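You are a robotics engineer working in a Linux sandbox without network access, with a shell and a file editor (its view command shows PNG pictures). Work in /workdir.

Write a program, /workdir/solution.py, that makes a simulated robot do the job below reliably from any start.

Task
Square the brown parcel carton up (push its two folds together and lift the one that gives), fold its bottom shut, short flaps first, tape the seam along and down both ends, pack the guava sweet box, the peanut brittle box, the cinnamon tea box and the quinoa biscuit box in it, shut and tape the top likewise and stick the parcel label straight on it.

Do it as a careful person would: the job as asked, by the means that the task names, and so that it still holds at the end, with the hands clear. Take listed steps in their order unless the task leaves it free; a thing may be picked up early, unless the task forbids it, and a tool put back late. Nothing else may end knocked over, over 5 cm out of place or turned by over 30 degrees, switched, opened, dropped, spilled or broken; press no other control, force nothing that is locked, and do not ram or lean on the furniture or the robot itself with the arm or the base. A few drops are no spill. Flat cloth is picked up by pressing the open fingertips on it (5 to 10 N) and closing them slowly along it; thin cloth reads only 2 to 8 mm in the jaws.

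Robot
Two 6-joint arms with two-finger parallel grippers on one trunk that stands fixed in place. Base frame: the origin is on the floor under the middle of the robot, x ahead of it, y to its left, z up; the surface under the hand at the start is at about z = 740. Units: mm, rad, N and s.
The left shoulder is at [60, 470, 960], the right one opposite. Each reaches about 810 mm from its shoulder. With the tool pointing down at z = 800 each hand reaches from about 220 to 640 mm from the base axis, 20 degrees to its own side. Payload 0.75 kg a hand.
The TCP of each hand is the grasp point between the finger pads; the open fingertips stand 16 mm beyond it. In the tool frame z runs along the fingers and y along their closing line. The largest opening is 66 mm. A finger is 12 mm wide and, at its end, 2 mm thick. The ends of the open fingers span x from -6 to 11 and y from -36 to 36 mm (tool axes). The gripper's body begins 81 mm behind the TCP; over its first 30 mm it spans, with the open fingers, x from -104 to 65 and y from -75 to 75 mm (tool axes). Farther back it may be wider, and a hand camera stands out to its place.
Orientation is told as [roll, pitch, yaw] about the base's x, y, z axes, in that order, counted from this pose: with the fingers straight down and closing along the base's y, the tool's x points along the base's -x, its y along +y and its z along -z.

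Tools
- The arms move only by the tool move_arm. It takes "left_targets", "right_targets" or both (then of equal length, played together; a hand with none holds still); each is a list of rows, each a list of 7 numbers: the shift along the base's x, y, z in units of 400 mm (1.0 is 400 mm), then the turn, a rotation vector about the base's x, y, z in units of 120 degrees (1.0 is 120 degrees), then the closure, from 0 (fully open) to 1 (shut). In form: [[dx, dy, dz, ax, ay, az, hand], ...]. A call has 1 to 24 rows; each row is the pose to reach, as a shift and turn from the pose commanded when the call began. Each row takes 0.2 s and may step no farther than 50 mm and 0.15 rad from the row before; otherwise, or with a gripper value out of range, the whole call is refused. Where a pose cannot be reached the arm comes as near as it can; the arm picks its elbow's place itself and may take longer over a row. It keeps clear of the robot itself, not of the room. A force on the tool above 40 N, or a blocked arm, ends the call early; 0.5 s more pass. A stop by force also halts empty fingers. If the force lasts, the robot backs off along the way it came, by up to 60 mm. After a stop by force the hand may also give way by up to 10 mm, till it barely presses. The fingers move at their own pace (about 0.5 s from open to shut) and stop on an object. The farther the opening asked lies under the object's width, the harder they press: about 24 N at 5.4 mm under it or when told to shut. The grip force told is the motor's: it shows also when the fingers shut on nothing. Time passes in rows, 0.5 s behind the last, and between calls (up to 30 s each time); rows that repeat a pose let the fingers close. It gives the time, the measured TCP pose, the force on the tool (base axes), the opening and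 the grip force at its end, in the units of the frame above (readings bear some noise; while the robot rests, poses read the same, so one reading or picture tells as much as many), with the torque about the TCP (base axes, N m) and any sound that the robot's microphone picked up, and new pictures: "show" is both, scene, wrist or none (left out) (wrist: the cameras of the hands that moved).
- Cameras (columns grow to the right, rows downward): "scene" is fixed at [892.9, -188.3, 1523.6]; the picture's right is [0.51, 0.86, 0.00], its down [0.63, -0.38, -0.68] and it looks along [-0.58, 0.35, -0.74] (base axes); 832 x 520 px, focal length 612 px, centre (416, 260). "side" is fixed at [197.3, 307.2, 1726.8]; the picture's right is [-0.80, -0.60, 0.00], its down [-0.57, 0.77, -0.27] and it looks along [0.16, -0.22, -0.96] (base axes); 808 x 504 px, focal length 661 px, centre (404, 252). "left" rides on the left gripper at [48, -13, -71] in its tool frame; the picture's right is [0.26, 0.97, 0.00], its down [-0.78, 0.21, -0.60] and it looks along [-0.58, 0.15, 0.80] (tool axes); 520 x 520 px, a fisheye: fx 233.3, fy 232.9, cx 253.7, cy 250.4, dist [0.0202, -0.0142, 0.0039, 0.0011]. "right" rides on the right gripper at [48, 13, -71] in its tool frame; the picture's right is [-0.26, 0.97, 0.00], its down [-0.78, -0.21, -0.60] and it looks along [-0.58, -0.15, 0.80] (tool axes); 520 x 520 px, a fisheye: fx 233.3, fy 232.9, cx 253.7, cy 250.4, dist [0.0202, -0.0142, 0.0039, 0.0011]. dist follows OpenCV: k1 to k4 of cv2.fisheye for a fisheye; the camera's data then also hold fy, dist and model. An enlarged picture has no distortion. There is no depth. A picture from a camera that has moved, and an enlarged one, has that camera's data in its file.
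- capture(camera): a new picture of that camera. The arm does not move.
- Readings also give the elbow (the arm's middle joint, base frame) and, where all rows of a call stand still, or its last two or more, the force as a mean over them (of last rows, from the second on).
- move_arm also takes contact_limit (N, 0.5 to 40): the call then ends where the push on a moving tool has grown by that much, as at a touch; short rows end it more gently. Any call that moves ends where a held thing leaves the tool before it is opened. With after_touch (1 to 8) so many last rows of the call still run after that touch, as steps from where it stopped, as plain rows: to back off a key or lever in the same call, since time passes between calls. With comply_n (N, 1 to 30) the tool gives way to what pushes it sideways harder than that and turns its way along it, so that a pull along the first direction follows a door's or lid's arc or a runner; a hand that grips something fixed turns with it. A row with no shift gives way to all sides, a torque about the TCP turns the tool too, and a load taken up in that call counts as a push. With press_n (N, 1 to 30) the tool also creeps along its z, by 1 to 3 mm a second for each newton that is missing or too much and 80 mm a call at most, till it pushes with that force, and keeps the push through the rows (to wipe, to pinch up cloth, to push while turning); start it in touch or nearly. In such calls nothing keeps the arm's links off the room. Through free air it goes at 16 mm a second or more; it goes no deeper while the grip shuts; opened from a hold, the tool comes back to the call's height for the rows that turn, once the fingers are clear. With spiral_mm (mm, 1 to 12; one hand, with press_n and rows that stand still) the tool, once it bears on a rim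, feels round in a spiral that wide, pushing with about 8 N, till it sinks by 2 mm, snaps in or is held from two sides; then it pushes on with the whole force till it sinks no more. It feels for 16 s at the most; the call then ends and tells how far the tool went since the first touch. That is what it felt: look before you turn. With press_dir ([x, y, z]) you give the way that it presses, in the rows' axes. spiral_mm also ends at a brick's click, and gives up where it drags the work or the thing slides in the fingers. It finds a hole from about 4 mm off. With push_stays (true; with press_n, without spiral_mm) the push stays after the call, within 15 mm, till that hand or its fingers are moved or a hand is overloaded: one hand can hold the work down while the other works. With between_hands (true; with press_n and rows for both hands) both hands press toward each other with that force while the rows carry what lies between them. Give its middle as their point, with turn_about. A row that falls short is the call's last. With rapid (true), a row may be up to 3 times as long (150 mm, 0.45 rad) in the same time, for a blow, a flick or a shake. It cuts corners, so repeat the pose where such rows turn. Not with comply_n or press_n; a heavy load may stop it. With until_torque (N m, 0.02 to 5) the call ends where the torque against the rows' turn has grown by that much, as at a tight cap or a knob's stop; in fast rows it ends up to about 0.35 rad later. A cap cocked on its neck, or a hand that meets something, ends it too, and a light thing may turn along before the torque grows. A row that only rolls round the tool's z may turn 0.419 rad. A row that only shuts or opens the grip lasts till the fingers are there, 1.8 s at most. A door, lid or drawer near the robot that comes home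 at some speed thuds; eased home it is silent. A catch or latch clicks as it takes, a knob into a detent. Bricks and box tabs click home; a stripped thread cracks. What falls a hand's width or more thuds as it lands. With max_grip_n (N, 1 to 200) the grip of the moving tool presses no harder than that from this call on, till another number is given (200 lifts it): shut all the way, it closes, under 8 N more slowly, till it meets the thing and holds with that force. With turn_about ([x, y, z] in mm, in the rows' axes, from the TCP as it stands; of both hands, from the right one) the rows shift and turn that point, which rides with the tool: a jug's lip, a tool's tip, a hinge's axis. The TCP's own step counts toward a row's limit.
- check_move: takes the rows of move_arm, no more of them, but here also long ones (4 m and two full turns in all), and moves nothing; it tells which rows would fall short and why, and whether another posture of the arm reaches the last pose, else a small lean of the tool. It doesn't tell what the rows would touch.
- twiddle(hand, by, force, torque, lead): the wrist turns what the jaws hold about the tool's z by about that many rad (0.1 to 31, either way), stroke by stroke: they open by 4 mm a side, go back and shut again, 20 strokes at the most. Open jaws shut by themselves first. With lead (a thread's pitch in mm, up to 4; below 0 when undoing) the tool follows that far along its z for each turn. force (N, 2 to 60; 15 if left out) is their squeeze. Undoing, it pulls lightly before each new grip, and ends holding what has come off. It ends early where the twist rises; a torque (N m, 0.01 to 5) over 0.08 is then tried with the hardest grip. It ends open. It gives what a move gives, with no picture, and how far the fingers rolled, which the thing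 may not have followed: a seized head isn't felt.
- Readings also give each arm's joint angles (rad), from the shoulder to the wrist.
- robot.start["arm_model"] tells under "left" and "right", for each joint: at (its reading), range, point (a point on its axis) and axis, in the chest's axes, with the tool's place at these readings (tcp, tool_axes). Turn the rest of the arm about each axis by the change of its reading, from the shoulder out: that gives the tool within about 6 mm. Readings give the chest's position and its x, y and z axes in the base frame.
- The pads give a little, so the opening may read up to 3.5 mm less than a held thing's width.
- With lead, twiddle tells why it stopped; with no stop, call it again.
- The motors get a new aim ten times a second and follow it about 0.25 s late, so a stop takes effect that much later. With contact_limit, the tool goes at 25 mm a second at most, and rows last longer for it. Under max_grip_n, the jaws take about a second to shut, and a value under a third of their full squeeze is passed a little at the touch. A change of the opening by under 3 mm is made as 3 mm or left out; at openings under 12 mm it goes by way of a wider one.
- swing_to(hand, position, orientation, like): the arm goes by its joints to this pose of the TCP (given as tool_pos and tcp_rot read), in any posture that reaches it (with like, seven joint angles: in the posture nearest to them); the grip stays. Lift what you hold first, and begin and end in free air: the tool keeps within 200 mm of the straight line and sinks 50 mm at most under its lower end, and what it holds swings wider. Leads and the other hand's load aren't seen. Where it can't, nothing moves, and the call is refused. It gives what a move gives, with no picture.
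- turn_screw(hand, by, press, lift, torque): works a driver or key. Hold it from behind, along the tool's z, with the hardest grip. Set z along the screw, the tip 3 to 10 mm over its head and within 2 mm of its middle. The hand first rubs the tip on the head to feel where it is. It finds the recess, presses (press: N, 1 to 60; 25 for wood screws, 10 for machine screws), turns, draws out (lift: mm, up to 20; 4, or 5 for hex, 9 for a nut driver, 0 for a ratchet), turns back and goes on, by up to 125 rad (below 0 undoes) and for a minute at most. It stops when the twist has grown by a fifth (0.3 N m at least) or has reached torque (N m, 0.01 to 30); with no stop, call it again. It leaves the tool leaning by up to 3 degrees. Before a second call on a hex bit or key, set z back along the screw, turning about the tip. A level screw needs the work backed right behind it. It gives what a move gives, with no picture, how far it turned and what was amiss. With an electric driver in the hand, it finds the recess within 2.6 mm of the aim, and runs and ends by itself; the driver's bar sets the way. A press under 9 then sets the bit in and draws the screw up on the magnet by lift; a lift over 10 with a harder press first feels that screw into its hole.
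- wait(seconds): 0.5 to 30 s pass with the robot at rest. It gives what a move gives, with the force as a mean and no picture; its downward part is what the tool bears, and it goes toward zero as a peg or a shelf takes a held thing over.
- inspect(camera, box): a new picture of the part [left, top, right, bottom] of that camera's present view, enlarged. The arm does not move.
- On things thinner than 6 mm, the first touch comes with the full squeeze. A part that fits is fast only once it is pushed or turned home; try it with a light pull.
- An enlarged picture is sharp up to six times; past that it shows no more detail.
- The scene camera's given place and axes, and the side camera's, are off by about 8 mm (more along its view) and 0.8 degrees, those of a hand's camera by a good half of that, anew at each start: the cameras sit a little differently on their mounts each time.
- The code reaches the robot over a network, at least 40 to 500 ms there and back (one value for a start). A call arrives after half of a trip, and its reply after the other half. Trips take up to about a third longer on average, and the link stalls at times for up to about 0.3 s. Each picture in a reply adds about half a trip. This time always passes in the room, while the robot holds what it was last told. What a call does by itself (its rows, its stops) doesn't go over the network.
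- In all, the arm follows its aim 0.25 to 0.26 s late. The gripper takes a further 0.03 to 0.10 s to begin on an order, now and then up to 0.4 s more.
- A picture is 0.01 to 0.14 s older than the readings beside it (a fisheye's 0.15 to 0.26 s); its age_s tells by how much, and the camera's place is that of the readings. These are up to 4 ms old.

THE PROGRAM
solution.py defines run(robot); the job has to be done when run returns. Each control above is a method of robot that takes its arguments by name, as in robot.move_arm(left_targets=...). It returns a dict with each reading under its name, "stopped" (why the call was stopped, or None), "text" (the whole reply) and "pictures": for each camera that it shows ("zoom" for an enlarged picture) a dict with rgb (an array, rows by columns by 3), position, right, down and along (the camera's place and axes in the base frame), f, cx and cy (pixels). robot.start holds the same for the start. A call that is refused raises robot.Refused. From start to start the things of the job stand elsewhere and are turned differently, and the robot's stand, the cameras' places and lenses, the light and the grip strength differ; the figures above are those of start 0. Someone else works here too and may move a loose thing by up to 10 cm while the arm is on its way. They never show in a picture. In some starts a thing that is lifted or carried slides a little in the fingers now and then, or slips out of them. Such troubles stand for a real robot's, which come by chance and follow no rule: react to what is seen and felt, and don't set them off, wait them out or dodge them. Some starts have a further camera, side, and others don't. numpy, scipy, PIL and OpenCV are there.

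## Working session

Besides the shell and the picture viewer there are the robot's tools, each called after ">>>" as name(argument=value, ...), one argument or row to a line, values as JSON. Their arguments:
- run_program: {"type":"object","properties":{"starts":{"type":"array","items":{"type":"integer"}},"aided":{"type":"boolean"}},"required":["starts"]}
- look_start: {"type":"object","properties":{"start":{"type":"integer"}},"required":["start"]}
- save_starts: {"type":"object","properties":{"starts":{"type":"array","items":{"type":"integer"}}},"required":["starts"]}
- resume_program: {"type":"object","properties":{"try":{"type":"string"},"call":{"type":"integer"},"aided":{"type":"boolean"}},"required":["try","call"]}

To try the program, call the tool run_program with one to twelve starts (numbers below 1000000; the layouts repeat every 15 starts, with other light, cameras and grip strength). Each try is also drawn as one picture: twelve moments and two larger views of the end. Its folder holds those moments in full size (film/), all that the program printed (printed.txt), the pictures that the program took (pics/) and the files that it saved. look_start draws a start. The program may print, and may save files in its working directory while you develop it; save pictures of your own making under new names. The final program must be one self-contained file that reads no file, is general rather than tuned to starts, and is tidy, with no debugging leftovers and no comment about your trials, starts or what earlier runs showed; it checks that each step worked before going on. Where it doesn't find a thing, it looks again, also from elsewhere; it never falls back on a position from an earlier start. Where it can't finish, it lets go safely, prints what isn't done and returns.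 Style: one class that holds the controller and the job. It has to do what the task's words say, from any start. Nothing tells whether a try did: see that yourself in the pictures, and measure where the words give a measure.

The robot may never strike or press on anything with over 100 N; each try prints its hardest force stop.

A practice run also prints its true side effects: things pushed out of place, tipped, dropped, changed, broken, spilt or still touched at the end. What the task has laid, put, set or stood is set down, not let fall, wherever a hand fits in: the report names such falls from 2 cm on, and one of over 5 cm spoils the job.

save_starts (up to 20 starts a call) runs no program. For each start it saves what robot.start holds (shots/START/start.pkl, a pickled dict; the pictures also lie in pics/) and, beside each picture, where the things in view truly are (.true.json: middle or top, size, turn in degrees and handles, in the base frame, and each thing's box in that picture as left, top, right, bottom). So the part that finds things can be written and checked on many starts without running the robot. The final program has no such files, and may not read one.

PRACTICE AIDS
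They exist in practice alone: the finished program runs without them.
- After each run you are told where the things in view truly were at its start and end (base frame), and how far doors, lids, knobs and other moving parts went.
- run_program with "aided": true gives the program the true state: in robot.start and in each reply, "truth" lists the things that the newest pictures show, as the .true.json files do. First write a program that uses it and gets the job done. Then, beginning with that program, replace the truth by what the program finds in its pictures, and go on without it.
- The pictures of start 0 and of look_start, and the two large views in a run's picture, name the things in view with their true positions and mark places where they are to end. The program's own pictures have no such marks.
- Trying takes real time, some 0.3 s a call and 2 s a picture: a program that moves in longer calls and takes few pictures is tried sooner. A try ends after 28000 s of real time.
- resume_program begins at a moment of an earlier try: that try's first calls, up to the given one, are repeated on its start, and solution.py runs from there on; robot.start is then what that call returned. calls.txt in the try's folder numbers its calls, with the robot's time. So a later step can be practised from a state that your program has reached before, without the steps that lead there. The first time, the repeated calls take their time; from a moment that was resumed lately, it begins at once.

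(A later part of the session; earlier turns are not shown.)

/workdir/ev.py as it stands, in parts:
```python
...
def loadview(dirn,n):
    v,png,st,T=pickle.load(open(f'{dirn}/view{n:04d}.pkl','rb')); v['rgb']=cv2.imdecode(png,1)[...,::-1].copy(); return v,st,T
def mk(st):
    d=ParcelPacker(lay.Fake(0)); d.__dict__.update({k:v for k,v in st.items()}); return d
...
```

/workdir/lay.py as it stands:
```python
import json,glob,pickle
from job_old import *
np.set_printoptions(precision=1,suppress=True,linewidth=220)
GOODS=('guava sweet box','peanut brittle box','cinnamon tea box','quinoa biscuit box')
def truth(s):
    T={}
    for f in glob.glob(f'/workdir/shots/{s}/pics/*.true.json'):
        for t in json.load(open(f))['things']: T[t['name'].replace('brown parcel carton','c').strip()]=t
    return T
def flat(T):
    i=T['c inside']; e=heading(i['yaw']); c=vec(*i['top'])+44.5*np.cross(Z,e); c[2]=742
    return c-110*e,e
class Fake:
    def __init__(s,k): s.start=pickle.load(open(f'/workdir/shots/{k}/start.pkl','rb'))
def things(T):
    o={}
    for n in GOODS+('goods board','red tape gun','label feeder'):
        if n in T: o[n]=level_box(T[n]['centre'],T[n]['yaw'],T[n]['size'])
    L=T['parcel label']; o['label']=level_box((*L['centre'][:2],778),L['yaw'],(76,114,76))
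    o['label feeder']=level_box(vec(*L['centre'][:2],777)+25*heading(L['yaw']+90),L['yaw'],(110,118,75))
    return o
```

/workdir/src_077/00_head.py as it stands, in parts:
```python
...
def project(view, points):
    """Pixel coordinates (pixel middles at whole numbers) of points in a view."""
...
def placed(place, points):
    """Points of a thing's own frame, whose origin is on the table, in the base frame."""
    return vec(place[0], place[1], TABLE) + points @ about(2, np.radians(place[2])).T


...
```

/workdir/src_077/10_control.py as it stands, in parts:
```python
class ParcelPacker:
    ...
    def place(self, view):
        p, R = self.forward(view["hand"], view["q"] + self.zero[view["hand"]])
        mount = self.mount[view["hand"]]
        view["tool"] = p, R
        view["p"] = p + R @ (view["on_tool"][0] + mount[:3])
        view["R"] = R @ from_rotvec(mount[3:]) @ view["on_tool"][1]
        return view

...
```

```bash
cd /workdir; cat src/40_tape.py src/50_pack.py; cat dv.py
```

```text
    # ------------------------------------------------------------------ tape

    def taped(self):
        """Looks at the seam from both ends and tells whether tape covers it and runs down both."""
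        shapes = [standing_shape(self.rim, 90, 90, angle, angle) for angle in (90, LONG_REST)]
        if self.locate("carton", shapes) == 1:
            return False
        place, top, ends = self.places["carton"], [], []
        for h in HANDS:
            end = -side_of(h)
            self.watch(h, placed(place, vec(0, 70 * end, self.rim)), 270, place[2] - 90 * end, (45, 58))
            view = self.look(h)
            top.append(self.tape_shows(view, [(y, 2) for y in range(-100, 101, 10)]))
            ends.append(self.tape_shows(view, [(114 * end, -z) for z in (10, 18, 26, 34)]))
        return bool(np.any(top, axis=0).all() and np.all(ends))

    def tape_shows(self, view, spots):
        """For some spots of the seam, whether a band there is deeper in colour than the card, or glares."""
        points = np.array([[[x, y, self.rim + z] for x in range(-60, 61, 6)] for y, z in spots], float)
        pixels = project(view, placed(self.places["carton"], points)).astype(np.float32)
        red, _, blue = cv2.remap(view["rgb"], pixels, None, cv2.INTER_LINEAR).astype(float).transpose(2, 0, 1)
        depth = np.log((red + 8) / (blue + 8))
        depth -= np.median(np.c_[depth[:, :4], depth[:, -4:]], axis=1)[:, None]
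        self.bands = np.minimum(np.abs(depth[:, 8:10].mean(1)), np.abs(depth[:, 11:13].mean(1)))
        return self.bands > 0.1

    def take_gun(self):
        """Takes the gun by its handle; it droops till the handle's end rests on the gripper."""
        def path(form):
            place = self.places["gun"]
            lift = 50 + 194 * np.sin(np.radians(GUN_HOLD[2] - min(form[1], 42)))
            return [Step(placed(place, GUN_GRASP + up * Z), slanted(form[1], place[2] + form[0], 0)) for up in (lift, 0)]

        self.locate("gun", hands=["left"])
        forms = [*product((0, 4, -4, 8, -8), (42, 34, 50, 26)), *product((0, 8, -8), (14, 0, -14))]
        above, grasp = self.choose("left", path, forms, 10.0, skip=("gun",))
        self.travel("left", [above._replace(grip=0.2), grasp])
        self.confirm("gun", ["left"])
        self.move(grasp, pace=12, dwell=2)
        self.gun_home = self.gun_home or (self.places["gun"], (above, grasp))
        self.grasp("left", "gun", 16, 27, self.gun_home[1])
        self.places["gun"] = self.gun_home[0]
        self.hold, self.holding["left"] = GUN_HOLD, self.holding["left"]._replace(down=unit((-0.15, 0, 1)))
        origin, axes = gun_in_hand(self.hold)
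        self.load["left"] = np.c_[origin + GUN_BALLS[:, :3] @ axes.T, GUN_BALLS[:, 3]]
        del self.things["gun"]
        self.move(above._replace(push=GUN_WEIGHT * Z), pace=12)

    def gun_back(self):
        """Tells whether the gun lies where it was first taken from; brings it there if not."""
        self.locate("gun", hands=["left"])
        if np.linalg.norm((self.places["gun"] - self.gun_home[0]) * vec(1, 1, 2)) < 35:
            return True
        self.take_gun()
        self.put_back("left")
        return False

    def see_gun(self):
        """Sees by its red hub and handle how the gun sits in the hand."""
        view = {**self.look("left"), "arms": []}
        red, (p, R) = self.evidence(view, COLOURS["gun"]), view["tool"]

        def merit(hold):
            origin, axes = gun_in_hand(hold)
            return (self.agreement([view], [red], p + (origin + GUN_RED @ axes.T) @ R.T)
                    - 40 * np.sum(((hold - GUN_HOLD) / vec(12, 3, 4, 5)) ** 2))

        self.quality, self.hold = self.climb(merit, self.hold, vec(4, 2, 2, 2), 0.25)
        if self.quality < 6000:
            raise Trouble("the tape gun has shifted in the hand")

    def roll(self, y, z, slant, force=0.0, normal=Z):
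        """The waypoint that has the gun's roller over the seam, its handle slanted to the left by some degrees."""
        origin, axes = gun_in_hand(self.hold)
        gun = turn(Y, np.interp(slant, (-24, -12), (-4, 0))) @ turn(X, -slant) @ np.stack([-Z, -Y, -X], 1)
        return self.touch(vec(0, y, z), gun @ axes.T, GUN_WEIGHT * Z - force * normal, spot=origin + axes @ GUN_ROLLER)

    def tape(self):
        """Runs one strip from the left end over the seam to the right end. Tells whether the tape is on."""
        if self.taped():
            return True
        self.take_gun()
        self.travel("left", [self.roll(200, 70, 30), self.roll(124, -48, 85), self.roll(0, 14, 10), self.roll(-134, -46, -24)])
        self.see_gun()
        self.tape_left()
        self.tape_right()
        self.put_back("left")
        return False

    def lift_off(self):
        """The right hand, which has held the top down, lets go."""
        p = self.aimed("right")[0]
        self.move(right=[Step(p + 15 * Z, push=0 * Z), Step(p + vec(-15, -35, 55))], pace=12)

    def tape_left(self):
        """The right hand holds both flaps down; the roller runs up the left end and on to the middle."""
        def path(way):
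            return [self.touch(vec(0, y, z), slanted(lean, way, 0), -force * Z, grip)
                    for y, z, lean, force, grip in ((-103, 97, 58, 0, 0.05), (-76, 56, 60, 0, 0.05), (-66, 37, 62, 2, 0.05),
                                                    (-62, 20, 64, 4, 0.2), (-58, 2, 66, 18, 0.3))]

        down = self.choose("right", path, (90, 82, 74, 65), 4.0, skip=("carton", "left"))
        self.travel("right", down)
        self.move(right=down[1], pace=15)
        self.move(right=down[2:], pace=6, dwell=2)
        if self.lag("right")[2] > 12:
            raise Trouble("the flaps do not go down")
        self.move([self.roll(175, 0, 60), self.roll(145, -46, 85)], pace=20, dwell=1)
        self.see_gun()
        backing = 4 * heading(self.places["carton"][2] + 90) - 18 * Z
        self.move([self.roll(128, -46, 85), self.roll(123, -46, 85, 7, Y)], [Step(), Step(push=backing)], pace=4, dwell=2)
        self.move(self.roll(123, 7, 85, 7, Y), pace=4, dwell=1)
        self.move([self.roll(134, 10, 85), self.roll(128, 24, 60), self.roll(102, 24, 30)], Step(push=-12 * Z), pace=12, dwell=1)
        self.move(self.roll(102, 14, 30, 6), pace=4, dwell=2)
        self.move([self.roll(70, 14, 10, 9), self.roll(18, 14, 10, 9)], pace=8, spin=0.06, dwell=1)
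        self.note("carton", self.places["carton"], standing_shape(self.rim, 90, 90, 90, 90))
        self.lift_off()

    def tape_right(self):
        """The right hand holds the near flap; the roller runs on along the seam, then up the right end."""
        def twist():
            return vec(*self.reading["left_wrist_torque"]) @ self.pose("left")[1][:, 2]

        def path(way):
            return [self.touch(vec(back - 58, back - 75, up), slanted(58, way, 35), -force * Z, 0.7)
                    for back, up, force in ((-15, 52, 0), (0, 16, 0), (0, 4, 12))]

        down = self.choose("right", path, (48, 52, 56), 4.0, skip=("carton", "left"))
        self.travel("right", down)
        self.move(right=down[1:], pace=7, dwell=2)
        self.move(self.roll(-112, 14, 10, 9), pace=8, dwell=2)
        self.move([self.roll(-112, 26, 5), self.roll(-135, 22, -12)], pace=8, dwell=1)
        self.see_gun()
        self.move([self.roll(-140, -13, -24), self.roll(-134, -46, -24)], pace=12, dwell=1)
        free, y = twist(), -110.0
        self.move(self.roll(y, -46, -24, 8, -Y), pace=3, dwell=1)
        for z in (-46, -46, -34, -22, -10, 0, 7):
            y += np.clip(3.5 * (5 - (free - twist()) / 0.1), -4, 6)
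            self.move(self.roll(y, z, -24, 8, -Y), pace=3, dwell=1)
        self.move([self.roll(-132, 9, -24), self.roll(-122, 32, -10)], pace=6)
        self.move([self.roll(-40, 50, 5), self.roll(120, 70, 20), self.roll(220, 70, 25)], pace=20)
        self.lift_off()

    # ------------------------------------------------------------------ packing

    @staticmethod
    def by_box(box, form, up=0.0, aside=0 * Z, grip=None):
        """The waypoint at which a hand holds a box: form is its lean, the end it faces and its shift from the middle."""
        lean, end, shift = form
        along, top = end * box.axes[:, 0], box.axes[:, 2]
        R = tool_axes(along * np.tan(np.radians(lean)) - top, x=along)
        return reaching(box.centre - shift * along + (box.half[2] - 20) * top + up * Z + aside, R, FINGERTIP * Z, grip=grip)

    def box_at(self, name, place):
        foot = BOARD * (distance_to(self.things["board"], placed(place, Z)) < 0)
        return level_box(placed(place, (foot + GOODS[name][2] / 2) * Z), place[2], GOODS[name])

    def taking(self, name, form, place=None):
        """The waypoints that come down on a box at its place."""
        box = self.box_at(name, self.places[name] if place is None else place)
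        return [self.by_box(box, form, 60, grip=OPEN), self.by_box(box, form)]

    def box_room(self, hand, name, form, place=None):
        return self.room(hand, self.taking(name, form, place), (name, *HANDS), OPEN, True, -4)

    def slot(self, name, form):
        """A box's place in its quarter of the carton, and the waypoints that lower it there, tilted clear of the flaps."""
        far, left = list(product((1, -1), (1, -1)))[list(GOODS).index(name)]
        place, half = self.places["carton"], vec(*GOODS[name]) / 2
        M = turn(Z, place[2]) @ turn(Y, -24 * far)
        foot = placed(place, vec(19 * far, 48 * left, CARTON_FLOOR))
        box = Box(foot + M @ vec(far * half[1], 0, half[2]), M @ turn(Z, 90 * left), half)
        return vec(*(foot + far * half[1] * heading(place[2]))[:2], place[2] + 90), [
            self.by_box(box, (form[0], 1, form[2]), up, out * far * heading(place[2]))
            for up, out in ((205, -10), (140, -10), (108, 5), (85, 5), (55, -6), (22, -6), (10, -1), (-1, 0))]

    def carry(self, hand, name, form, goal, steps):
        """Takes a box and sets it down at a place, along some waypoints."""
        width = GOODS[name][1]
        self.travel(hand, self.taking(name, form))
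        self.note(name, self.confirm(name, [hand]), self.shapes[name])
        box, grasp = self.box_at(name, self.places[name]), self.taking(name, form)
        self.move(**{hand: grasp}, pace=12, dwell=2)
        self.grasp(hand, name, width - 7, width + 5, grasp, max_grip_n=8)
        del self.things[name]
        ends = [box.centre + end * (box.half[0] - 20) * box.axes[:, 0] for end in (1, -1)]
        self.load[hand] = np.c_[(ends - grasp[1].p) @ grasp[1].R, (32, 32)]
        self.move(**{hand: self.by_box(box, form, 60)}, pace=15)
        self.travel(hand, steps)
        self.move(**{hand: steps[1:-1]}, pace=12, dwell=1)
        if self.lag(hand)[2] > 9:
            raise Trouble(f"the {name} has come down on something")
        self.move(**{hand: steps[-1]}, pace=4, dwell=2)
        self.release(hand, 1 - (width + 7) / 66)
        self.note(name, goal, goods_shape(name, CARTON_FLOOR * (hand == "left")))
        self.move(**{hand: [Step(steps[-1].p + 30 * Z), steps[0]]}, pace=15)

    def over_carton(self, name):
        return distance_to(self.things["carton"], placed(self.places[name], 50 * Z)) < 20

    def shows_inside(self, name):
        """Tells whether a box lies in the carton. If its colour doesn't show at its place there, it is looked for."""
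        view = self.look("left")

        def tone(faces):
            rgb = view["rgb"][(self.silhouette(view, faces) > 0) & self.unhidden(view)[1]] + 5.0
            return np.median(rgb / rgb.sum(1, keepdims=True), 0) if len(rgb) else np.full(3, np.nan)

        top, card = placed(self.places[name], self.shapes[name][-1:]), placed(self.places["carton"], self.shapes["carton"][:6])
        self.contrast = np.linalg.norm(tone(top) - tone(card))
        if not self.contrast > 0.04:
            with suppress(Trouble):
                self.locate(name, hands=["left"])
        return self.over_carton(name)

    def pack(self, name):
        """Brings a box a step nearer to its place in the carton. Tells whether it is there."""
        if self.over_carton(name) and self.shows_inside(name):
            self.packed.append(self.things.pop(name))
            return True
        self.locate("carton")
        if not self.centred(PACKING, "left"):
            return False
        finder = "left" if self.places[name][1] > 20 else "right"
        self.make_way(HANDS[finder == "left"])
        self.locate(name, hands=[finder])
        box = self.box_at(name, self.places[name])
        self.note(name, self.places[name], goods_shape(name, box.centre[2] - box.half[2] - TABLE))
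        room, form = max((self.box_room("left", name, form), form) for form in PACKING_FORMS)
        if room < 5:
            self.hand_over(name)
            return False
        self.make_way("right")
        self.carry("left", name, form, *self.slot(name, form))
        return False

    def hand_over(self, name):
        """The right hand sets a box down where the left one can take it."""
        spots = [vec(*spot) for spot in product((385, 410), (90, 70, 110, 50), (100, 70, 130))]
        spots = [(max(self.box_room("left", name, form, spot) for form in PACKING_FORMS), spot)
                 for spot in spots if self.free_space(name, spot, goods_shape(name, 0.0)) > 8]
        best = -np.inf, None
        for shift, lean, end in product((0, 16, -16, 22, -22), (0, 15, -15, 28, -28), (1, -1)):
            here = self.box_room("right", name, (lean, end, shift))
            for (fits, spot), other in product(spots, (1, -1)):
                if min(here, fits, 8) > best[0]:
                    score = min(here, fits, 8, self.box_room("right", name, (lean, other, shift), spot))
                    best = max(best, (score, ((lean, end, shift), spot, (lean, other, shift))), key=first)
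        if best[0] < -4:
            raise Trouble(f"neither hand can take the {name}")
        form, spot, last = best[1]
        self.make_way("left")
        self.carry("right", name, form, spot, [self.by_box(self.box_at(name, spot), last, up) for up in (60, 12, -1)])

    # ------------------------------------------------------------------ label

    @staticmethod
    def label_pinch(form, pitch):
        """The tool's orientation in the label's frame: form is the hand, its skew (degrees) and its upper finger."""
        return turn(Y, pitch) @ tool_axes(heading(form[1]), y=form[2] * Z)

    def label_taking(self, form):
        place = self.places["label"]
        R, spot = turn(Z, place[2]) @ self.label_pinch(form, 15), placed(place, vec(-43, 0, LABEL_HEIGHT))
        return ([reaching(spot - back * R[:, 2] + up * Z, R, grip=0.55) for back, up in ((50, 10), (25, 0), (0, 0))]
                + [reaching(spot - back * heading(place[2]) + up * Z, R) for back, up in ((10, 3), (40, 15), (45, 110))])

    def label_laying(self, form):
        way = side_of(form[0])
        return [self.touch(vec(LABEL_SPOT, way * y, z), turn(Z, 90 * way) @ self.label_pinch(form, pitch))
                for y, z, pitch in ((-27, 90, 15), (-27, 50, 15), (-35, 32, 20), (-40, 17, 26), (-43, 11, 28),
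                                    (-85, 10, 28), (-130, 60, 28))]

    def take_label(self):
        """The hand that has more room for it draws the label off its feeder."""
        def room(form):
            return min(20, self.ease(form[0], self.label_taking(form) + self.label_laying(form))[0],
                       self.room(form[0], self.label_taking(form), ("label", *HANDS), 0.55)) - 0.3 * abs(form[1])

        if self.holding:
            return True
        self.locate("carton")
        self.make_way("left")
        self.locate("label", hands=["right"])
        self.label_form = form = max(product(HANDS, range(-30, 31, 5), (1, -1)), key=room)
        hand, steps = form[0], self.label_taking(form)
        self.make_way(HANDS[hand == "left"])
        self.travel(hand, steps + self.label_laying(form))
        self.confirm("label", [hand])
        self.move(**{hand: steps[1:3]}, pace=8, dwell=2)
        self.grasp(hand, "label", -1.0, 4.0)
        self.load[hand] = np.array([[*(self.label_pinch(form, 15).T @ vec(x, y, -0.5 * x)), 25]
                                    for x, y in product((35, 80), (-20, 20))])
        for step, pace in zip(steps[3:], (2, 5, 15)):
            self.move(**{hand: step}, pace=pace)
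        self.forget(hand)
        view, edges = self.look(hand), np.array([sheet(vec(-50, y, LABEL_HEIGHT), 50 * X, 8 * Y) for y in (-35, 27)])
        white = self.evidence(view, COLOURS["label"])[self.silhouette(view, placed(self.places["label"], edges)) > 0]
        self.contrast = np.sum(white > 0) / (len(white) + 1)
        if self.contrast > 0.7:
            self.release(hand, 0.55)
        return bool(self.holding)

    def lay_label(self):
        """One hand lays the label on the top, and lets go while the other pins it there."""
        hand, steps = self.label_form[0], self.label_laying(self.label_form)
        other = HANDS[hand == "left"]
        self.travel(hand, steps)
        self.move(**{hand: steps[1]}, pace=12)
        self.holding.pop(hand, None)
        self.move(**{hand: steps[2:5]}, pace=3, dwell=2)
        self.load[hand] = np.zeros((0, 4))
        pin = self.pressing(other, vec(LABEL_SPOT, 35 * side_of(hand), 0))
        self.travel(other, pin)
        self.move(**{other: pin[1:]}, pace=6, dwell=2)
        self.release(hand, 0.8)
        self.move(**{hand: steps[5]}, pace=3)
        self.move(**{hand: steps[6]}, pace=15)
        self.move(**{other: [pin[1], pin[0]]}, pace=15)
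        return True

    def press_label(self):
        """Presses the label down all over. Tells whether it lies straight on the top."""
        self.locate("carton")
        self.make_way("right")
        for x, y in product((23, -23), (45, 0, -45)):
            press = self.pressing("left", vec(LABEL_SPOT + x, y * np.sign(x), 0), 30)
            self.travel("left", press)
            self.move(press[1:], pace=6, dwell=2)
            self.move([press[1], press[0]], pace=15)
        self.locate("carton")
        spot = vec(*placed(self.places["carton"], LABEL_SPOT * X)[:2], self.places["carton"][2] + 90)
        self.watch("left", placed(spot, self.rim * Z), 230, leans=(10, 25))
        place, _, sharpness = self.refine([self.look("left")], [label_shape(self.rim + 1)], spot)
        self.contrast = sharpness, place - spot
        return sharpness > 0.45 and abs(place[2] - spot[2]) < 10

    def pressing(self, hand, spot, above=50.0):
        """The waypoints with which the shut fingertips press on a spot of the top."""
        def path(form):
            return [self.touch(spot + up * Z, slanted(*form), -force * Z, SHUT) for up, force in ((above, 0), (12, 0), (2, 7))]

        forms = product((15, 35, 55, 62, 68), [side_of(hand) * way for way in (90, 75, 60)], (180, 0, 90, 270))
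        return self.choose(hand, path, forms, skip=("carton",), grip=SHUT)
"""dev wrapper: logging, checkpoints, truth"""
import sys,time,pickle,os,glob,copy,traceback
sys.path.insert(0,'/workdir')
from job import *
np.set_printoptions(precision=1,suppress=True,linewidth=220)
DRY=bool(os.environ.get('DRY'))
NOCK=('robot','t0','T','strict')
def true_place(T,name):
    if name=='gun':
        g=T.get('red tape gun'); return g and vec(*(g['centre']+turn(Z,g['yaw'])@vec(-86.5,-17,0))[:2],g['yaw'])
    if name=='label':
        g=T.get('parcel label'); return g and vec(*g['centre'][:2],g['yaw']+90)
    if name in GOODS:
        g=T.get(name); return g and vec(*g['centre'][:2],g['yaw'])
    th=next((T[k]['now'] if 'back' not in k else 180-T[k]['now'] for k in('c left wall','c right wall','c back wall') if k in T),90); t=np.radians(th)
    s=vec(-np.cos(t),np.sin(t),0); o=vec(np.sin(t),np.cos(t),0)
    mid={'front':-75*s-2*Y,'back':75*s+2*Y,'left':110*X+2*o,'right':-110*X-2*o}; m=[];w=[]
    for k,p in mid.items():
        n='c' if k=='front' else f'c {k} wall'
        if n in T: m.append(p); w.append(T[n]['centre'])
        for e,sg in(('top',1),('bottom',-1)):
            n=f'c {k} {e} flap'
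            if n in T: m.append(p+sg*Z*(50.5 if k in('front','back') else 47)); w.append(T[n]['pivot'])
    if len(m)<3: return None
    m=np.array(m); w=np.array(w,float); R=Rotation.align_vectors(w-w.mean(0),m-m.mean(0))[0].as_matrix()
    return vec(*(w.mean(0)-R@m.mean(0))[:2],bearing(R[:,0])-90)
def angles(T):
    g=lambda k:('%.0f'%T[k]['now'] if k in T else '?')
    return f"wall {g('c left wall')}/{g('c right wall')} "+' '.join(e[0]+':'+','.join(g(f'c {w} {e} flap') for w in('left','right','front','back')) for e in('bottom','top'))
class D(ParcelPacker):
    strict=True; probe=True
    def __init__(s,robot,ck=None):
        s.t0=time.time(); s.T={}; s.ncall=0; s.stage=0; super().__init__(robot)
        if ck:
            f=ck if ck.endswith(('.ck','.pkl')) else None
            for g in ([] if f else glob.glob(f'/workdir/runs/*/{ck}*.ck')):
                r=pickle.load(open(g,'rb'))['reading']
                if np.abs(vec(*r['left_tool_pos'],*r['right_tool_pos'])-vec(*robot.start['left_tool_pos'],*robot.start['right_tool_pos'])).max()<.6 and abs(r['clock']-robot.start['clock'])<1.5: f=g
            print('resume',f); st=pickle.load(open(f,'rb')); s.__dict__.update(st[2] if f.endswith('pkl') else st); s.reading=robot.start; s.upset=False
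    def say(s,*a): print(f'{s.ncall:4d}',*a)
    def call(s,name,**a):
        r=super().call(name,**a); s.ncall+=1
        if name!='capture': s.T={}
        for t in r.get('truth') or []: s.T[t['name'].replace('brown parcel carton','c').strip()]=t
        if r.get('stopped'): s.say('!!',r['stopped'])
        heard=[l for l in r.get('text','').split('\n') if 'heard' in l]
        if name=='move_arm':
            with open('moves.txt','a') as f:
                fr=sys._getframe(1)
                while fr.f_code.co_name in('play','play_all','move','call'): fr=fr.f_back
                print(s.ncall,fr.f_code.co_name,fr.f_lineno,*heard,end=' ',file=f)
            s.pending=[h for h in HANDS if h+'_targets' in a]
        return r
    def play(s,rows,options):
        try:
            n=super().play(rows,options)
            if s.probe and 'left' in rows and s.has('left','gun') and np.linalg.norm(s.push['left'][:2])>5 and s.push['left'][1]<0: s.pending2=1
            return n
        finally:
            with open('jl.pkl','ab') as f:
                for h in rows: pickle.dump((s.ncall,h,s.aim[h],s.slack[h],s.push[h],s.trim[h],s.joints(h),len(s.load[h]),sys._getframe(3).f_code.co_name,np.array([r[0] for r in rows[h]])),f)
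            with open('moves.txt','a') as f:
                M=turn(Z,-s.places['carton'][2]) if 'carton' in s.places else np.eye(3); o=placed(s.places.get('carton',(0,0,0)),s.rim*Z)
                for h in rows:
                    p,R=s.pose(h); print('|',h[0],M@(p+R@TIP-o),'lag',M@s.lag(h),'F',M@vec(*s.reading[h+'_wrist_force']),'w',s.width(h),end=' ',file=f)
                print(file=f)
            if s.__dict__.pop('pending2',0): s.peek('wall'); s.say('   ',*(vec(*s.T[k].get('pivot',s.T[k]['centre'])) for k in s.T if 'flap' in k and ('front' in k or 'back' in k)),s.gun_error())
    def look(s,hand):
        v=super().look(hand); v['n']=s.ncall
        ok,png=cv2.imencode('.png',v['rgb'][...,::-1])
        pickle.dump(({k:x for k,x in v.items() if k!='rgb'},png,s.state(),dict(s.T)),open(f'view{s.ncall:04d}.pkl','wb')); return v
    def peek(s,tag,save=False):
        r=s.call('capture',camera='scene'); t=true_place(s.T,'carton'); o=''
        if t is not None:
            M=turn(Z,-t[2])
            for h in HANDS: p,R=s.pose(h); o+=f' {h[0]} {M@(p+R@TIP-placed(t,s.rim*Z))}'
        s.say(tag,t,angles(s.T),o)
        if save: cv2.imwrite(f'{tag}.png',r['pictures']['scene']['rgb'][...,::-1])
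    def state(s): return {k:v for k,v in s.__dict__.items() if k not in NOCK}|{'reading':{k:v for k,v in s.reading.items() if k not in('pictures','truth')}}
    def find(s,name,views,shapes,radius=130.0):
        pickle.dump((name,[v['n'] for v in views],shapes,radius,s.state(),dict(s.T),sys._getframe(1).f_code.co_name),open(f'find{s.ncall:04d}{name[:2]}.pkl','wb'))
        old=s.places[name]; i=super().find(name,views,shapes,radius); t=true_place(s.T,name); e=''
        if t is not None: e=s.places[name]-t; e[2]=wrap(e[2],180)
        s.say(' ',sys._getframe(1).f_code.co_name[:4],name[:6],i,s.places[name],'moved',s.places[name]-old,'err',e,'q%.0f s%.0f'%(100*s.quality,100*s.share),angles(s.T) if name=='carton' and s.T else '')
        return i
    def slide(s,g): s.say('  slide',s.places['carton'],g); super().slide(g)
    def push_folds(s,a,k): s.say('  folds',s.places['carton'],a,k,'rooms %.0f %.0f'%sys._getframe(1).f_locals['rooms']); super().push_folds(a,k)
    def see_gun(s):
        try: super().see_gun()
        finally: s.say('  hold',s.hold,'%.0f'%s.quality,s.gun_error())
    def tape_shows(s,view,end):
        r=super().tape_shows(view,end); s.say('  tape',r.all(),*np.round(100*s.bands).astype(int)); return r
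    def shows_inside(s,name):
        r=super().shows_inside(name); t=true_place(s.T,name); s.say('  inside',name[:6],r,'%.2f'%s.contrast,None if t is None else s.places[name]-t); return r
    def take_label(s):
        s.contrast=None; r=super().take_label(); s.say('  label',s.label_form,r,s.contrast); return r
    def press_label(s):
        r=super().press_label(); t=true_place(s.T,'label'); c=true_place(s.T,'carton')
        s.say('  pressed',r,s.contrast,None if t is None or c is None else (turn(Z,-c[2])@(t-c)*vec(1,1,0)+wrap(t[2]-c[2]-90,180)*Z)); return r
    def gun_error(s):
        g=s.T.get('red tape gun')
        if not g: return '?'
        p,R=s.pose('left'); o,a=gun_in_hand(s.hold); c,h=((R@a).T@(vec(*t)-p-R@o)-m for t,m in((g['centre'],vec(86.5,17,29)),(g['handles'][0],vec(0,0,29))))
        return f'handle {h} centre {c}'
    def mishap(s):
        s.say('TROUBLE',sys.exc_info()[1],[(f.name,f.lineno) for f in traceback.extract_tb(sys.exc_info()[2])][1:4])
        if s.strict and not any(k in str(sys.exc_info()[1]) for k in('moved','not give')): raise StopIteration
    def go(s,last=99):
        steps=s.steps(); what='end'
        try:
            while s.stage<min(len(steps),last):
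                what,step,tries=steps[s.stage]; s.say(f'== {s.stage} {what} t={s.reading["clock"]:.0f}/{time.time()-s.t0:.0f}')
                if not DRY: pickle.dump(s.state(),open(f's{s.stage:02d}_{s.ncall}.ck','wb'))
                try: s.until(step,tries)
                except Trouble as e:
                    if step!=s.gun_back: raise
                    s.say('FAILED (goes on)',what,e)
                s.stage+=1
            if not DRY: pickle.dump(s.state(),open(f's{s.stage:02d}_{s.ncall}.ck','wb'))
        except (Trouble,StopIteration) as e: s.say('FAILED',what,e)
        if not s.strict or s.stage==len(steps): s.finish()
        s.say('END stage',s.stage,f't={s.reading["clock"]:.0f}')
def quiet(robot,ck=None,last=99,strict=True,cls=None):
    """runs with the log in log.txt and only its gist printed"""
    import contextlib
    with open('log.txt','w',buffering=1) as f, contextlib.redirect_stdout(f):
        try: d=(cls or D)(robot,ck); d.strict=strict; d.go(last)
        except Exception: traceback.print_exc(file=f)
    L=open('log.txt').read().split('\n'); print('\n'.join(l[:200] for l in L if any(k in l for k in('TROUBLE','FAILED','END','Error','!!'))))
```

```bash
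cd /workdir; for k in 39 41; do echo "=== $k"; grep -n -A3 "tape \(True\|False\)" runs/077_start$k/log.txt | grep "tape \(True\|False\)\|hold" | head -30; done; grep -n "tape_right\|tape_left" runs/077_start39/moves.txt | head -40
```

```text
=== 39
46: 264   tape False 3 37 37 32 27 20 15 9 3 1 6 12 17 21 24 26 26 21 15 5 6
47: 264   tape True 89 86 81 91
48: 266   tape False 1 45 98 100 98 98 96 96 94 96 96 95 93 94 94 92 93 92 91 91 87
49: 266   tape True 71 69 72 77
52- 278   hold [-2.8  0.  55.5 -0.1] 25335 handle [-8.5  1.   1.9] centre [-1.2  1.5  2.6]
60: 325   tape False 4 37 36 31 27 19 14 6 3 1 6 14 18 22 24 26 24 19 15 5 7
61: 325   tape True 90 79 91 75
62: 327   tape False 0 43 99 99 98 97 97 96 96 95 96 94 95 93 93 93 93 93 92 90 84
63: 327   tape True 77 76 81 70
66- 339   hold [-0.5  0.2 55.8 -0.2] 26028 handle [-7.8  1.   1.5] centre [-1.1  1.   3.1]
74: 387   tape False 4 36 33 30 25 19 16 8 0 3 9 14 18 21 23 22 21 15 11 1 4
75: 387   tape True 88 84 77 81
76: 389   tape False 1 50 97 98 98 98 97 96 97 97 96 95 95 95 95 93 93 92 91 91 83
77: 389   tape True 77 78 70 80
80- 401   hold [ 0.2 -0.5 55.8  0. ] 24983 handle [-7.   0.8  1.7] centre [0.2 1.  2.9]
88: 448   tape False 2 30 32 30 25 17 13 8 3 3 9 14 18 21 22 23 21 16 10 2 4
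89: 448   tape True 95 88 78 73
90: 450   tape False 1 29 100 99 99 98 98 98 98 97 97 95 95 95 95 94 94 92 90 89 87
91: 450   tape True 74 78 76 75
94- 462   hold [-3.8  2.2 57.4 -1.2] 23904 handle [-7.1  0.6  1.6] centre [0.1 1.  3.1]
=== 41
44: 257   tape False 3 18 17 17 16 13 10 8 3 1 0 6 12 16 18 18 19 16 13 6 1
45: 257   tape True 85 80 83 78
46: 259   tape False 1 82 92 92 94 93 92 94 92 94 92 91 91 91 93 92 94 94 93 89 95
47: 259   tape True 92 92 90 90
50- 271   hold [-6.   4.4 57.2  0. ] 22745 handle [-8.6 -0.4  1.1] centre [-1.3 -0.9  1.8]
58: 318   tape False 6 16 14 13 13 11 10 8 5 1 1 6 9 11 13 14 14 11 8 1 0
59: 318   tape True 80 81 78 76
60: 320   tape False 1 86 93 95 93 93 94 95 93 93 92 94 93 92 94 93 93 94 92 92 89
61: 320   tape True 93 91 92 89
64- 332   hold [ 0. -2. 55.  0.] 26933 handle [-6.5 -0.4 -1.6] centre [ 0.7 -0.1  0.6]
72: 379   tape False 6 17 15 15 13 12 11 8 4 1 1 7 11 14 14 16 15 13 10 3 1
73: 379   tape True 83 81 79 80
74: 381   tape False 1 85 92 94 94 93 94 95 93 94 93 93 93 94 92 93 95 93 91 92 93
75: 381   tape True 95 87 89 91
78- 393   hold [ 0.  -2.  55.1  0. ] 25939 handle [-5.4 -0.4 -1.3] centre [1.  0.1 0.3]
86: 440   tape False 2 14 14 13 13 10 9 7 5 2 1 4 8 11 12 14 13 11 7 1 0
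87: 440   tape True 81 78 81 79
88: 442   tape False 1 84 93 94 96 93 94 94 94 94 93 93 93 92 93 93 92 93 91 91 89
89: 442   tape True 95 95 87 86
92- 454   hold [-1.8 -0.1 55.   0.5] 26208 handle [-8.  -0.5  0.3] centre [-1.   0.1  1. ]
164:220 tape_left 1422 | r [ -1.1 -76.7  56.4] lag [-1.1 -0.7  0.4] F [-4.  -8.1  0.6] w 62.7 
165:221 tape_left 1423 | r [ -0.4 -59.6   6.5] lag [-0.6 -1.6  4.6] F [ 2.3  4.  21.9] w 45.9 
166:222 tape_left 1426 | l [  5.8 320.1   2.6] lag [-0.7 -1.5  1. ] F [-3.4 -3.8 -2. ] w 21.8 
167:224 tape_left 1429 heard: rip | l [  2.8 300.    1.5] lag [-1.9 -1.1 -0.2] F [ 3.2 10.9 -6.1] w 21.8 | r [ -7.7 -56.    7. ] lag [-7.7  2.   5. ] F [-3.2 -7.  21.2] w 45.9 
168:226 tape_left 1430 heard: rip, rip | l [  3.3 296.5  52.7] lag [-1.2 -4.6 -1.9] F [ 0.7  5.5 -7.8] w 22.4 
169:228 tape_left 1431 | l [  5.5 258.5 147.4] lag [ 0.8 -1.1 -0.1] F [ 3.8  5.1 -5.2] w 22.4 | r [ -0.7 -57.3   7. ] lag [-0.7  0.7  4.9] F [-2.4 -5.2 16.8] w 45.9 
170:229 tape_left 1431 | l [  5.3 165.  197.1] lag [ 0.7  0.1 -0.2] F [ 0.5  0.4 -6.9] w 22.4 | r [ -0.6 -57.3   7. ] lag [-0.6  0.7  4.9] F [-2.3 -3.6 17. ] w 45.9 
171:230 tape_left 1432 | l [  3.1 167.4 181.8] lag [-1.4  2.2 -5.4] F [ 1.4  1.  -3.4] w 22.4 
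172:231 tape_left 1433 heard: rip, rip, rip | l [  3.6  20.3 193.1] lag [-0.8  2.2 -5.1] F [-3.   2.7 -0.1] w 23.0 
175:234 tape_right 1448 | r [-59.4 -75.2  10.1] lag [-1.4 -0.2  5.9] F [-1.9 -3.3 19.6] w 17.4 
176:235 tape_right 1449 heard: rip, rip, rip | l [   4.6 -109.   193.4] lag [ 0.1  2.7 -4.9] F [-2.8  3.8  0.7] w 23.0 
177:236 tape_right 1450 | l [   2.4 -204.1  193.4] lag [-2.2  0.1  0.5] F [-4.5  7.3 -8.2] w 22.1 
178:238 tape_right 1452 heard: snap | l [  -8.1 -239.2  105.4] lag [-0.4 -0.7 -3.1] F [  5.7 -10.8  -3.3] w 21.8 
179:239 tape_right 1454 | l [  -6.2 -210.1  106.9] lag [ 1.6  4.4 -1.5] F [  4.4 -12.6  -2. ] w 22.4 
180:240 tape_right 1457 | l [  -6.7 -205.5  106.5] lag [ 1.1  2.9 -1.9] F [  4.  -12.3  -3. ] w 22.7 
181:241 tape_right 1457 | l [  -8.6 -201.2  107.4] lag [-0.8  2.  -1. ] F [  3.9 -12.9  -4.5] w 23.0 
182:242 tape_right 1457 heard: rip | l [  -7.2 -200.9  121.7] lag [0.5 1.4 1.2] F [ 0.4 -6.2 -7.6] w 23.0 
183:243 tape_right 1457 heard: rip | l [  -7.1 -200.6  131.4] lag [ 0.6  2.3 -1.1] F [ 2.1 -7.3 -5.7] w 23.0 
184:244 tape_right 1457 | l [  -7.  -200.   143.4] lag [ 0.7  2.6 -1.1] F [ 1.  -6.5 -7. ] w 23.0 
185:245 tape_right 1457 heard: rip | l [  -6.3 -201.1  155.8] lag [1.4 3.7 1.3] F [-5.1  2.4 -7.2] w 23.0 
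186:246 tape_right 1457 | l [  -6.9 -199.9  159.8] lag [ 0.8  1.5 -1.6] F [  2.2 -10.2  -5.3] w 23.0 
187:247 tape_right 1458 | l [   2.2 -186.4  203.5] lag [-0.8 -0.5 -3.9] F [ 4.9 -7.9 -0.6] w 21.8 
188:248 tape_right 1459 heard: snap | l [  2.6  37.  242.7] lag [-0.5 -1.4 -1.2] F [ 4.9 -1.8 -1. ] w 21.8 
189:249 tape_right 1459 | l [  0.3 268.3 250.1] lag [-2.8  0.1 -0.3] F [-4.  -3.3 -7.2] w 21.8 
214:281 tape_left 1422 | r [ -0.7 -76.   56.5] lag [-0.8 -0.   0.6] F [-4.8 -9.5  0.2] w 62.4 
215:282 tape_left 1423 | r [ -0.2 -59.5   6.8] lag [-0.2 -1.5  4.8] F [ 0.7  0.9 21.2] w 46.5 
216:283 tape_left 1426 | l [  6.2 324.    1.4] lag [-0.3  0.7 -0.3] F [-3.1 -4.2 -2.1] w 21.8 
217:285 tape_left 1429 heard: rip | l [  5.3 297.3   1.8] lag [-1.3 -3.8 -0. ] F [ 4.1  9.6 -7.7] w 21.8 | r [ -9.  -55.9   6.7] lag [-8.9  2.1  4.6] F [ 0.6 -0.9 20.9] w 46.5 
218:287 tape_left 1430 heard: rip, rip | l [  5.4 295.8  51.7] lag [-1.1 -5.2 -3. ] F [ 1.2  5.2 -7.8] w 21.8 
219:289 tape_left 1431 | l [  6.8 259.8 147.7] lag [0.  0.3 0.1] F [ 4.1  5.  -5.2] w 21.8 | r [ -2.4 -57.3   6.9] lag [-2.5  0.6  4.7] F [ 0.8  0.2 17.2] w 46.5 
220:290 tape_left 1431 heard: rip | l [  6.2 165.5 197.1] lag [-0.4  0.6 -0.2] F [ 2.   0.4 -6.7] w 21.8 | r [ -2.1 -57.4   6.9] lag [-2.3  0.6  4.7] F [-0.   0.3 17.6] w 46.5 
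221:291 tape_left 1432 | l [  5.1 168.4 193.2] lag [-1.9  3.3  5.8] F [2.3 4.  7.7] w 21.8 
222:292 tape_left 1433 heard: rip, rip | l [  9.4  24.5 202.4] lag [2.4 6.3 4. ] F [-2.   2.1  7.6] w 23.0 
225:295 tape_right 1448 | r [-58.7 -76.    9.9] lag [-0.7 -1.1  5.9] F [-2.  -3.7 20. ] w 17.1 
226:296 tape_right 1449 heard: rip, rip, rip | l [   9.3 -104.6  202.8] lag [2.4 7.3 4.4] F [-2.1  3.8  8.7] w 23.0 
227:297 tape_right 1450 | l [   5.8 -203.7  193.5] lag [-0.9  0.6  0.6] F [-5.8  6.4 -9.2] w 22.1 
228:299 tape_right 1452 heard: snap | l [  -6.  -242.3  111.2] lag [-0.4 -0.2 -4.6] F [  5.5 -10.9  -2.7] w 21.8 
229:300 tape_right 1454 | l [  -1.1 -212.1  114.5] lag [ 4.5  5.9 -1.3] F [  5.1 -12.4  -3. ] w 22.4 
230:301 tape_right 1457 | l [  -2.3 -206.3  114.9] lag [ 3.4  5.6 -0.8] F [  5.1 -12.   -2.5] w 22.7 
231:302 tape_right 1457 | l [  -3.5 -204.   115.4] lag [ 2.   2.1 -0.3] F [  6.  -13.6  -3.4] w 22.7 
```

```bash
cd /workdir; ls runs/077_start39 | head -80; ls runs/077_start39/pics | head; cat ev.py; cat mont.py
```

```text
calls.txt
film
film.png
find0030ca.pkl
find0030ci.pkl
find0030gu.pkl
find0030la.pkl
find0030pe.pkl
find0030qu.pkl
find0034ca.pkl
find0038ca.pkl
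find0046ca.pkl
find0051ca.pkl
find0059ca.pkl
find0065ca.pkl
find0090ca.pkl
find0094ca.pkl
find0098ca.pkl
find0111ca.pkl
find0115ca.pkl
find0129ca.pkl
find0133ca.pkl
find0145ca.pkl
find0157ca.pkl
find0202ca.pkl
find0206ca.pkl
find0208gu.pkl
find0211gu.pkl
find0262ca.pkl
find0269gu.pkl
find0272gu.pkl
find0323ca.pkl
find0330gu.pkl
find0333gu.pkl
find0385ca.pkl
find0392gu.pkl
find0395gu.pkl
find0446ca.pkl
find0453gu.pkl
find0456gu.pkl
jl.pkl
log.txt
moves.txt
pics
printed.txt
s00_0.ck
s01_30.ck
s02_90.ck
s03_111.ck
s04_129.ck
s05_140.ck
s06_152.ck
s07_202.ck
solution.py
view0005.pkl
view0006.pkl
view0008.pkl
view0009.pkl
view0011.pkl
view0012.pkl
view0014.pkl
view0015.pkl
view0017.pkl
view0018.pkl
view0020.pkl
view0021.pkl
view0023.pkl
view0024.pkl
view0026.pkl
view0027.pkl
view0029.pkl
view0030.pkl
view0033.pkl
view0034.pkl
view0037.pkl
view0038.pkl
view0045.pkl
view0046.pkl
view0050.pkl
view0051.pkl
000_left.json
000_left.png
000_right.json
000_right.png
000_scene.json
000_scene.png
000_side.json
000_side.png
006_left.json
006_left.png
"""offline re-evaluation of recorded finds"""
from dv import *
import lay
def loadview(dirn,n):
    v,png,st,T=pickle.load(open(f'{dirn}/view{n:04d}.pkl','rb')); v['rgb']=cv2.imdecode(png,1)[...,::-1].copy(); return v,st,T
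def mk(st):
    d=ParcelPacker(lay.Fake(0)); d.__dict__.update({k:v for k,v in st.items()}); return d
def loadfind(f):
    name,ns,shapes,radius,st,T,who=pickle.load(open(f,'rb')); d=mk(st)
    return d,name,[d.place(loadview(os.path.dirname(f),n)[0]) for n in ns],shapes,radius,T,who
def overlay(d,views,faces,out,maps=None,truth=None):
    ims=[]
    for i,v in enumerate(views):
        im=v['rgb'][...,::-1].copy()
        for F,c in((truth,(255,0,0)),(faces,(0,255,0))):
            if F is not None: cv2.drawContours(im,cv2.findContours(d.silhouette(v,F),cv2.RETR_LIST,cv2.CHAIN_APPROX_NONE)[0],-1,c,1)
        ims.append(im)
        if maps: ims.append(cv2.cvtColor((127+127*maps[i]).astype(np.uint8),cv2.COLOR_GRAY2BGR))
    cv2.imwrite(out,np.hstack(ims))
def jl(dn):
    f=open(dn+'/jl.pkl','rb'); L=[]
    while True:
        try: L.append(pickle.load(f))
        except EOFError: return L
def laststate(dn,before=9999):
    n=max(int(f[-8:-4]) for f in glob.glob(dn+'/view*.pkl') if int(f[-8:-4])<=before); return mk(loadview(dn,n)[1])
import sys
from PIL import Image, ImageDraw
def mont(out, files, cols=2, w=None):
    ims=[Image.open(f).convert('RGB') for f in files]
    if w: ims=[i.resize((w,int(i.height*w/i.width)),Image.LANCZOS) for i in ims]
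    cw=max(i.width for i in ims); ch=max(i.height for i in ims)
    rows=(len(ims)+cols-1)//cols
    W=Image.new('RGB',(cw*cols,ch*rows))
    d=ImageDraw.Draw(W)
    for j,im in enumerate(ims):
        W.paste(im,((j%cols)*cw,(j//cols)*ch))
        d.text(((j%cols)*cw+3,(j//cols)*ch+3),files[j].split('/')[-1],fill=(255,255,0))
    W.save(out)
if __name__=='__main__':
    mont(sys.argv[1], sys.argv[4:], int(sys.argv[2]), int(sys.argv[3]) or None)
```

```bash
cd /workdir; cat > t51.py <<'E'
from ev import *
ims=[]
for dn,n in (('runs/077_start39',266),('runs/077_start41',259),('runs/077_start30',0),('runs/077_start38',0)):
    if not n:
        n=[int(l.split()[0]) for l in open(dn+'/log.txt') if 'tape True' in l or 'tape False' in l][3]
    v,st,T=loadview(dn,n); d=mk(st); v=d.place(v)
    pl=d.places['carton']
    pts=placed(pl,np.array([[0,y,d.rim+2] for y in (-114,-100,-90,-80)],float))
    px=project(v,pts); c=px.mean(0).astype(int)
    im=v['rgb'][c[1]-60:c[1]+70,c[0]-80:c[0]+80,::-1]
    im=cv2.resize(im,None,fx=4,fy=4,interpolation=cv2.INTER_CUBIC)
    for p in px: cv2.circle(im,tuple(((p-(c-[80,60])+.5)*4).astype(int)),3,(0,255,0),-1)
    ims.append(im); print(dn,n)
cv2.imwrite('v/m.png',np.vstack([np.hstack(ims[:2]),np.hstack(ims[2:])]))
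E
python3 t51.py; grep -h "tape \(True\|False\)" runs/077_start{30,32,33,35,36,37,38,40}/log.txt | awk 'NF>10' | awk 'NR%2==0' | cut -c1-70
```

```text
runs/077_start39 266
runs/077_start41 259
runs/077_start30 261
runs/077_start38 259
 261   tape True 84 83 85 85 86 86 85 87 86 87 84 83 84 84 82 82 81 78
 688   tape True 79 77 80 86 86 88 89 89 87 88 88 88 87 84 85 81 83 82
 274   tape True 88 92 91 93 96 97 97 96 97 97 95 95 96 95 96 96 96 93
 651   tape False 0 84 91 99 99 97 99 98 99 100 101 96 98 97 99 97 96 
 712   tape True 96 92 95 97 99 98 96 99 99 99 99 99 97 98 98 96 95 94
 257   tape True 98 98 98 93 95 94 96 94 95 95 94 93 93 91 90 88 87 84
 696   tape False 0 62 89 94 100 102 103 100 102 105 105 104 98 99 96 
 711   tape False 0 55 91 98 98 102 101 99 102 104 104 99 97 95 96 97 
 729   tape False 1 83 97 102 103 105 100 101 104 103 102 99 96 94 97 
 756   tape False 1 78 95 102 101 104 98 102 106 105 105 98 90 95 97 9
 803   tape False 0 44 90 97 101 103 99 101 102 103 106 102 98 96 96 9
 863   tape False 2 83 90 93 100 102 103 101 100 103 104 102 97 96 95 
 923   tape False 1 81 92 97 99 103 102 103 103 104 104 101 98 99 95 9
 983   tape True 90 88 90 95 100 104 105 101 104 106 104 102 97 94 94 
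 283   tape False 1 2 4 0 3 3 2 2 5 4 4 4 2 0 2 2 3 2 50 87 82
 344   tape True 88 91 89 89 94 94 93 94 95 94 93 94 94 95 91 93 92 91
 786   tape False 0 0 0 1 1 1 0 1 1 1 0 0 0 1 48 94 89 89 92 89 104
 847   tape False 0 80 85 87 90 91 93 94 94 92 95 92 92 91 91 89 90 89
 256   tape True 86 87 87 91 95 99 99 100 99 98 99 97 97 97 98 97 96 9
 673   tape False 2 54 89 95 97 96 98 96 97 98 100 101 99 97 96 94 94 
 734   tape True 86 87 87 92 95 97 97 96 96 98 101 101 99 97 94 95 94 
 267   tape False 1 83 91 91 91 94 95 96 95 93 93 93 92 91 94 94 91 94
 329   tape True 85 88 90 91 95 92 98 99 92 90 94 93 92 95 92 94 95 93
 259   tape True 89 89 97 94 95 96 96 99 97 96 95 94 97 94 93 93 92 92
 678   tape True 90 90 97 95 98 94 101 102 96 99 100 100 96 96 92 93 9
 249   tape False 1 82 84 86 87 92 93 92 90 90 88 90 91 90 88 86 85 84
 311   tape False 1 81 83 87 90 90 93 92 92 91 90 91 90 88 88 89 85 86
 373   tape True 84 83 86 87 90 93 92 93 91 92 90 92 89 90 88 88 86 84
 779   tape False 1 2 0 0 0 1 1 1 1 1 0 0 37 90 88 88 87 87 86 86 87
 844   tape True 83 84 87 91 91 94 94 92 93 95 95 94 91 89 88 87 87 87
```

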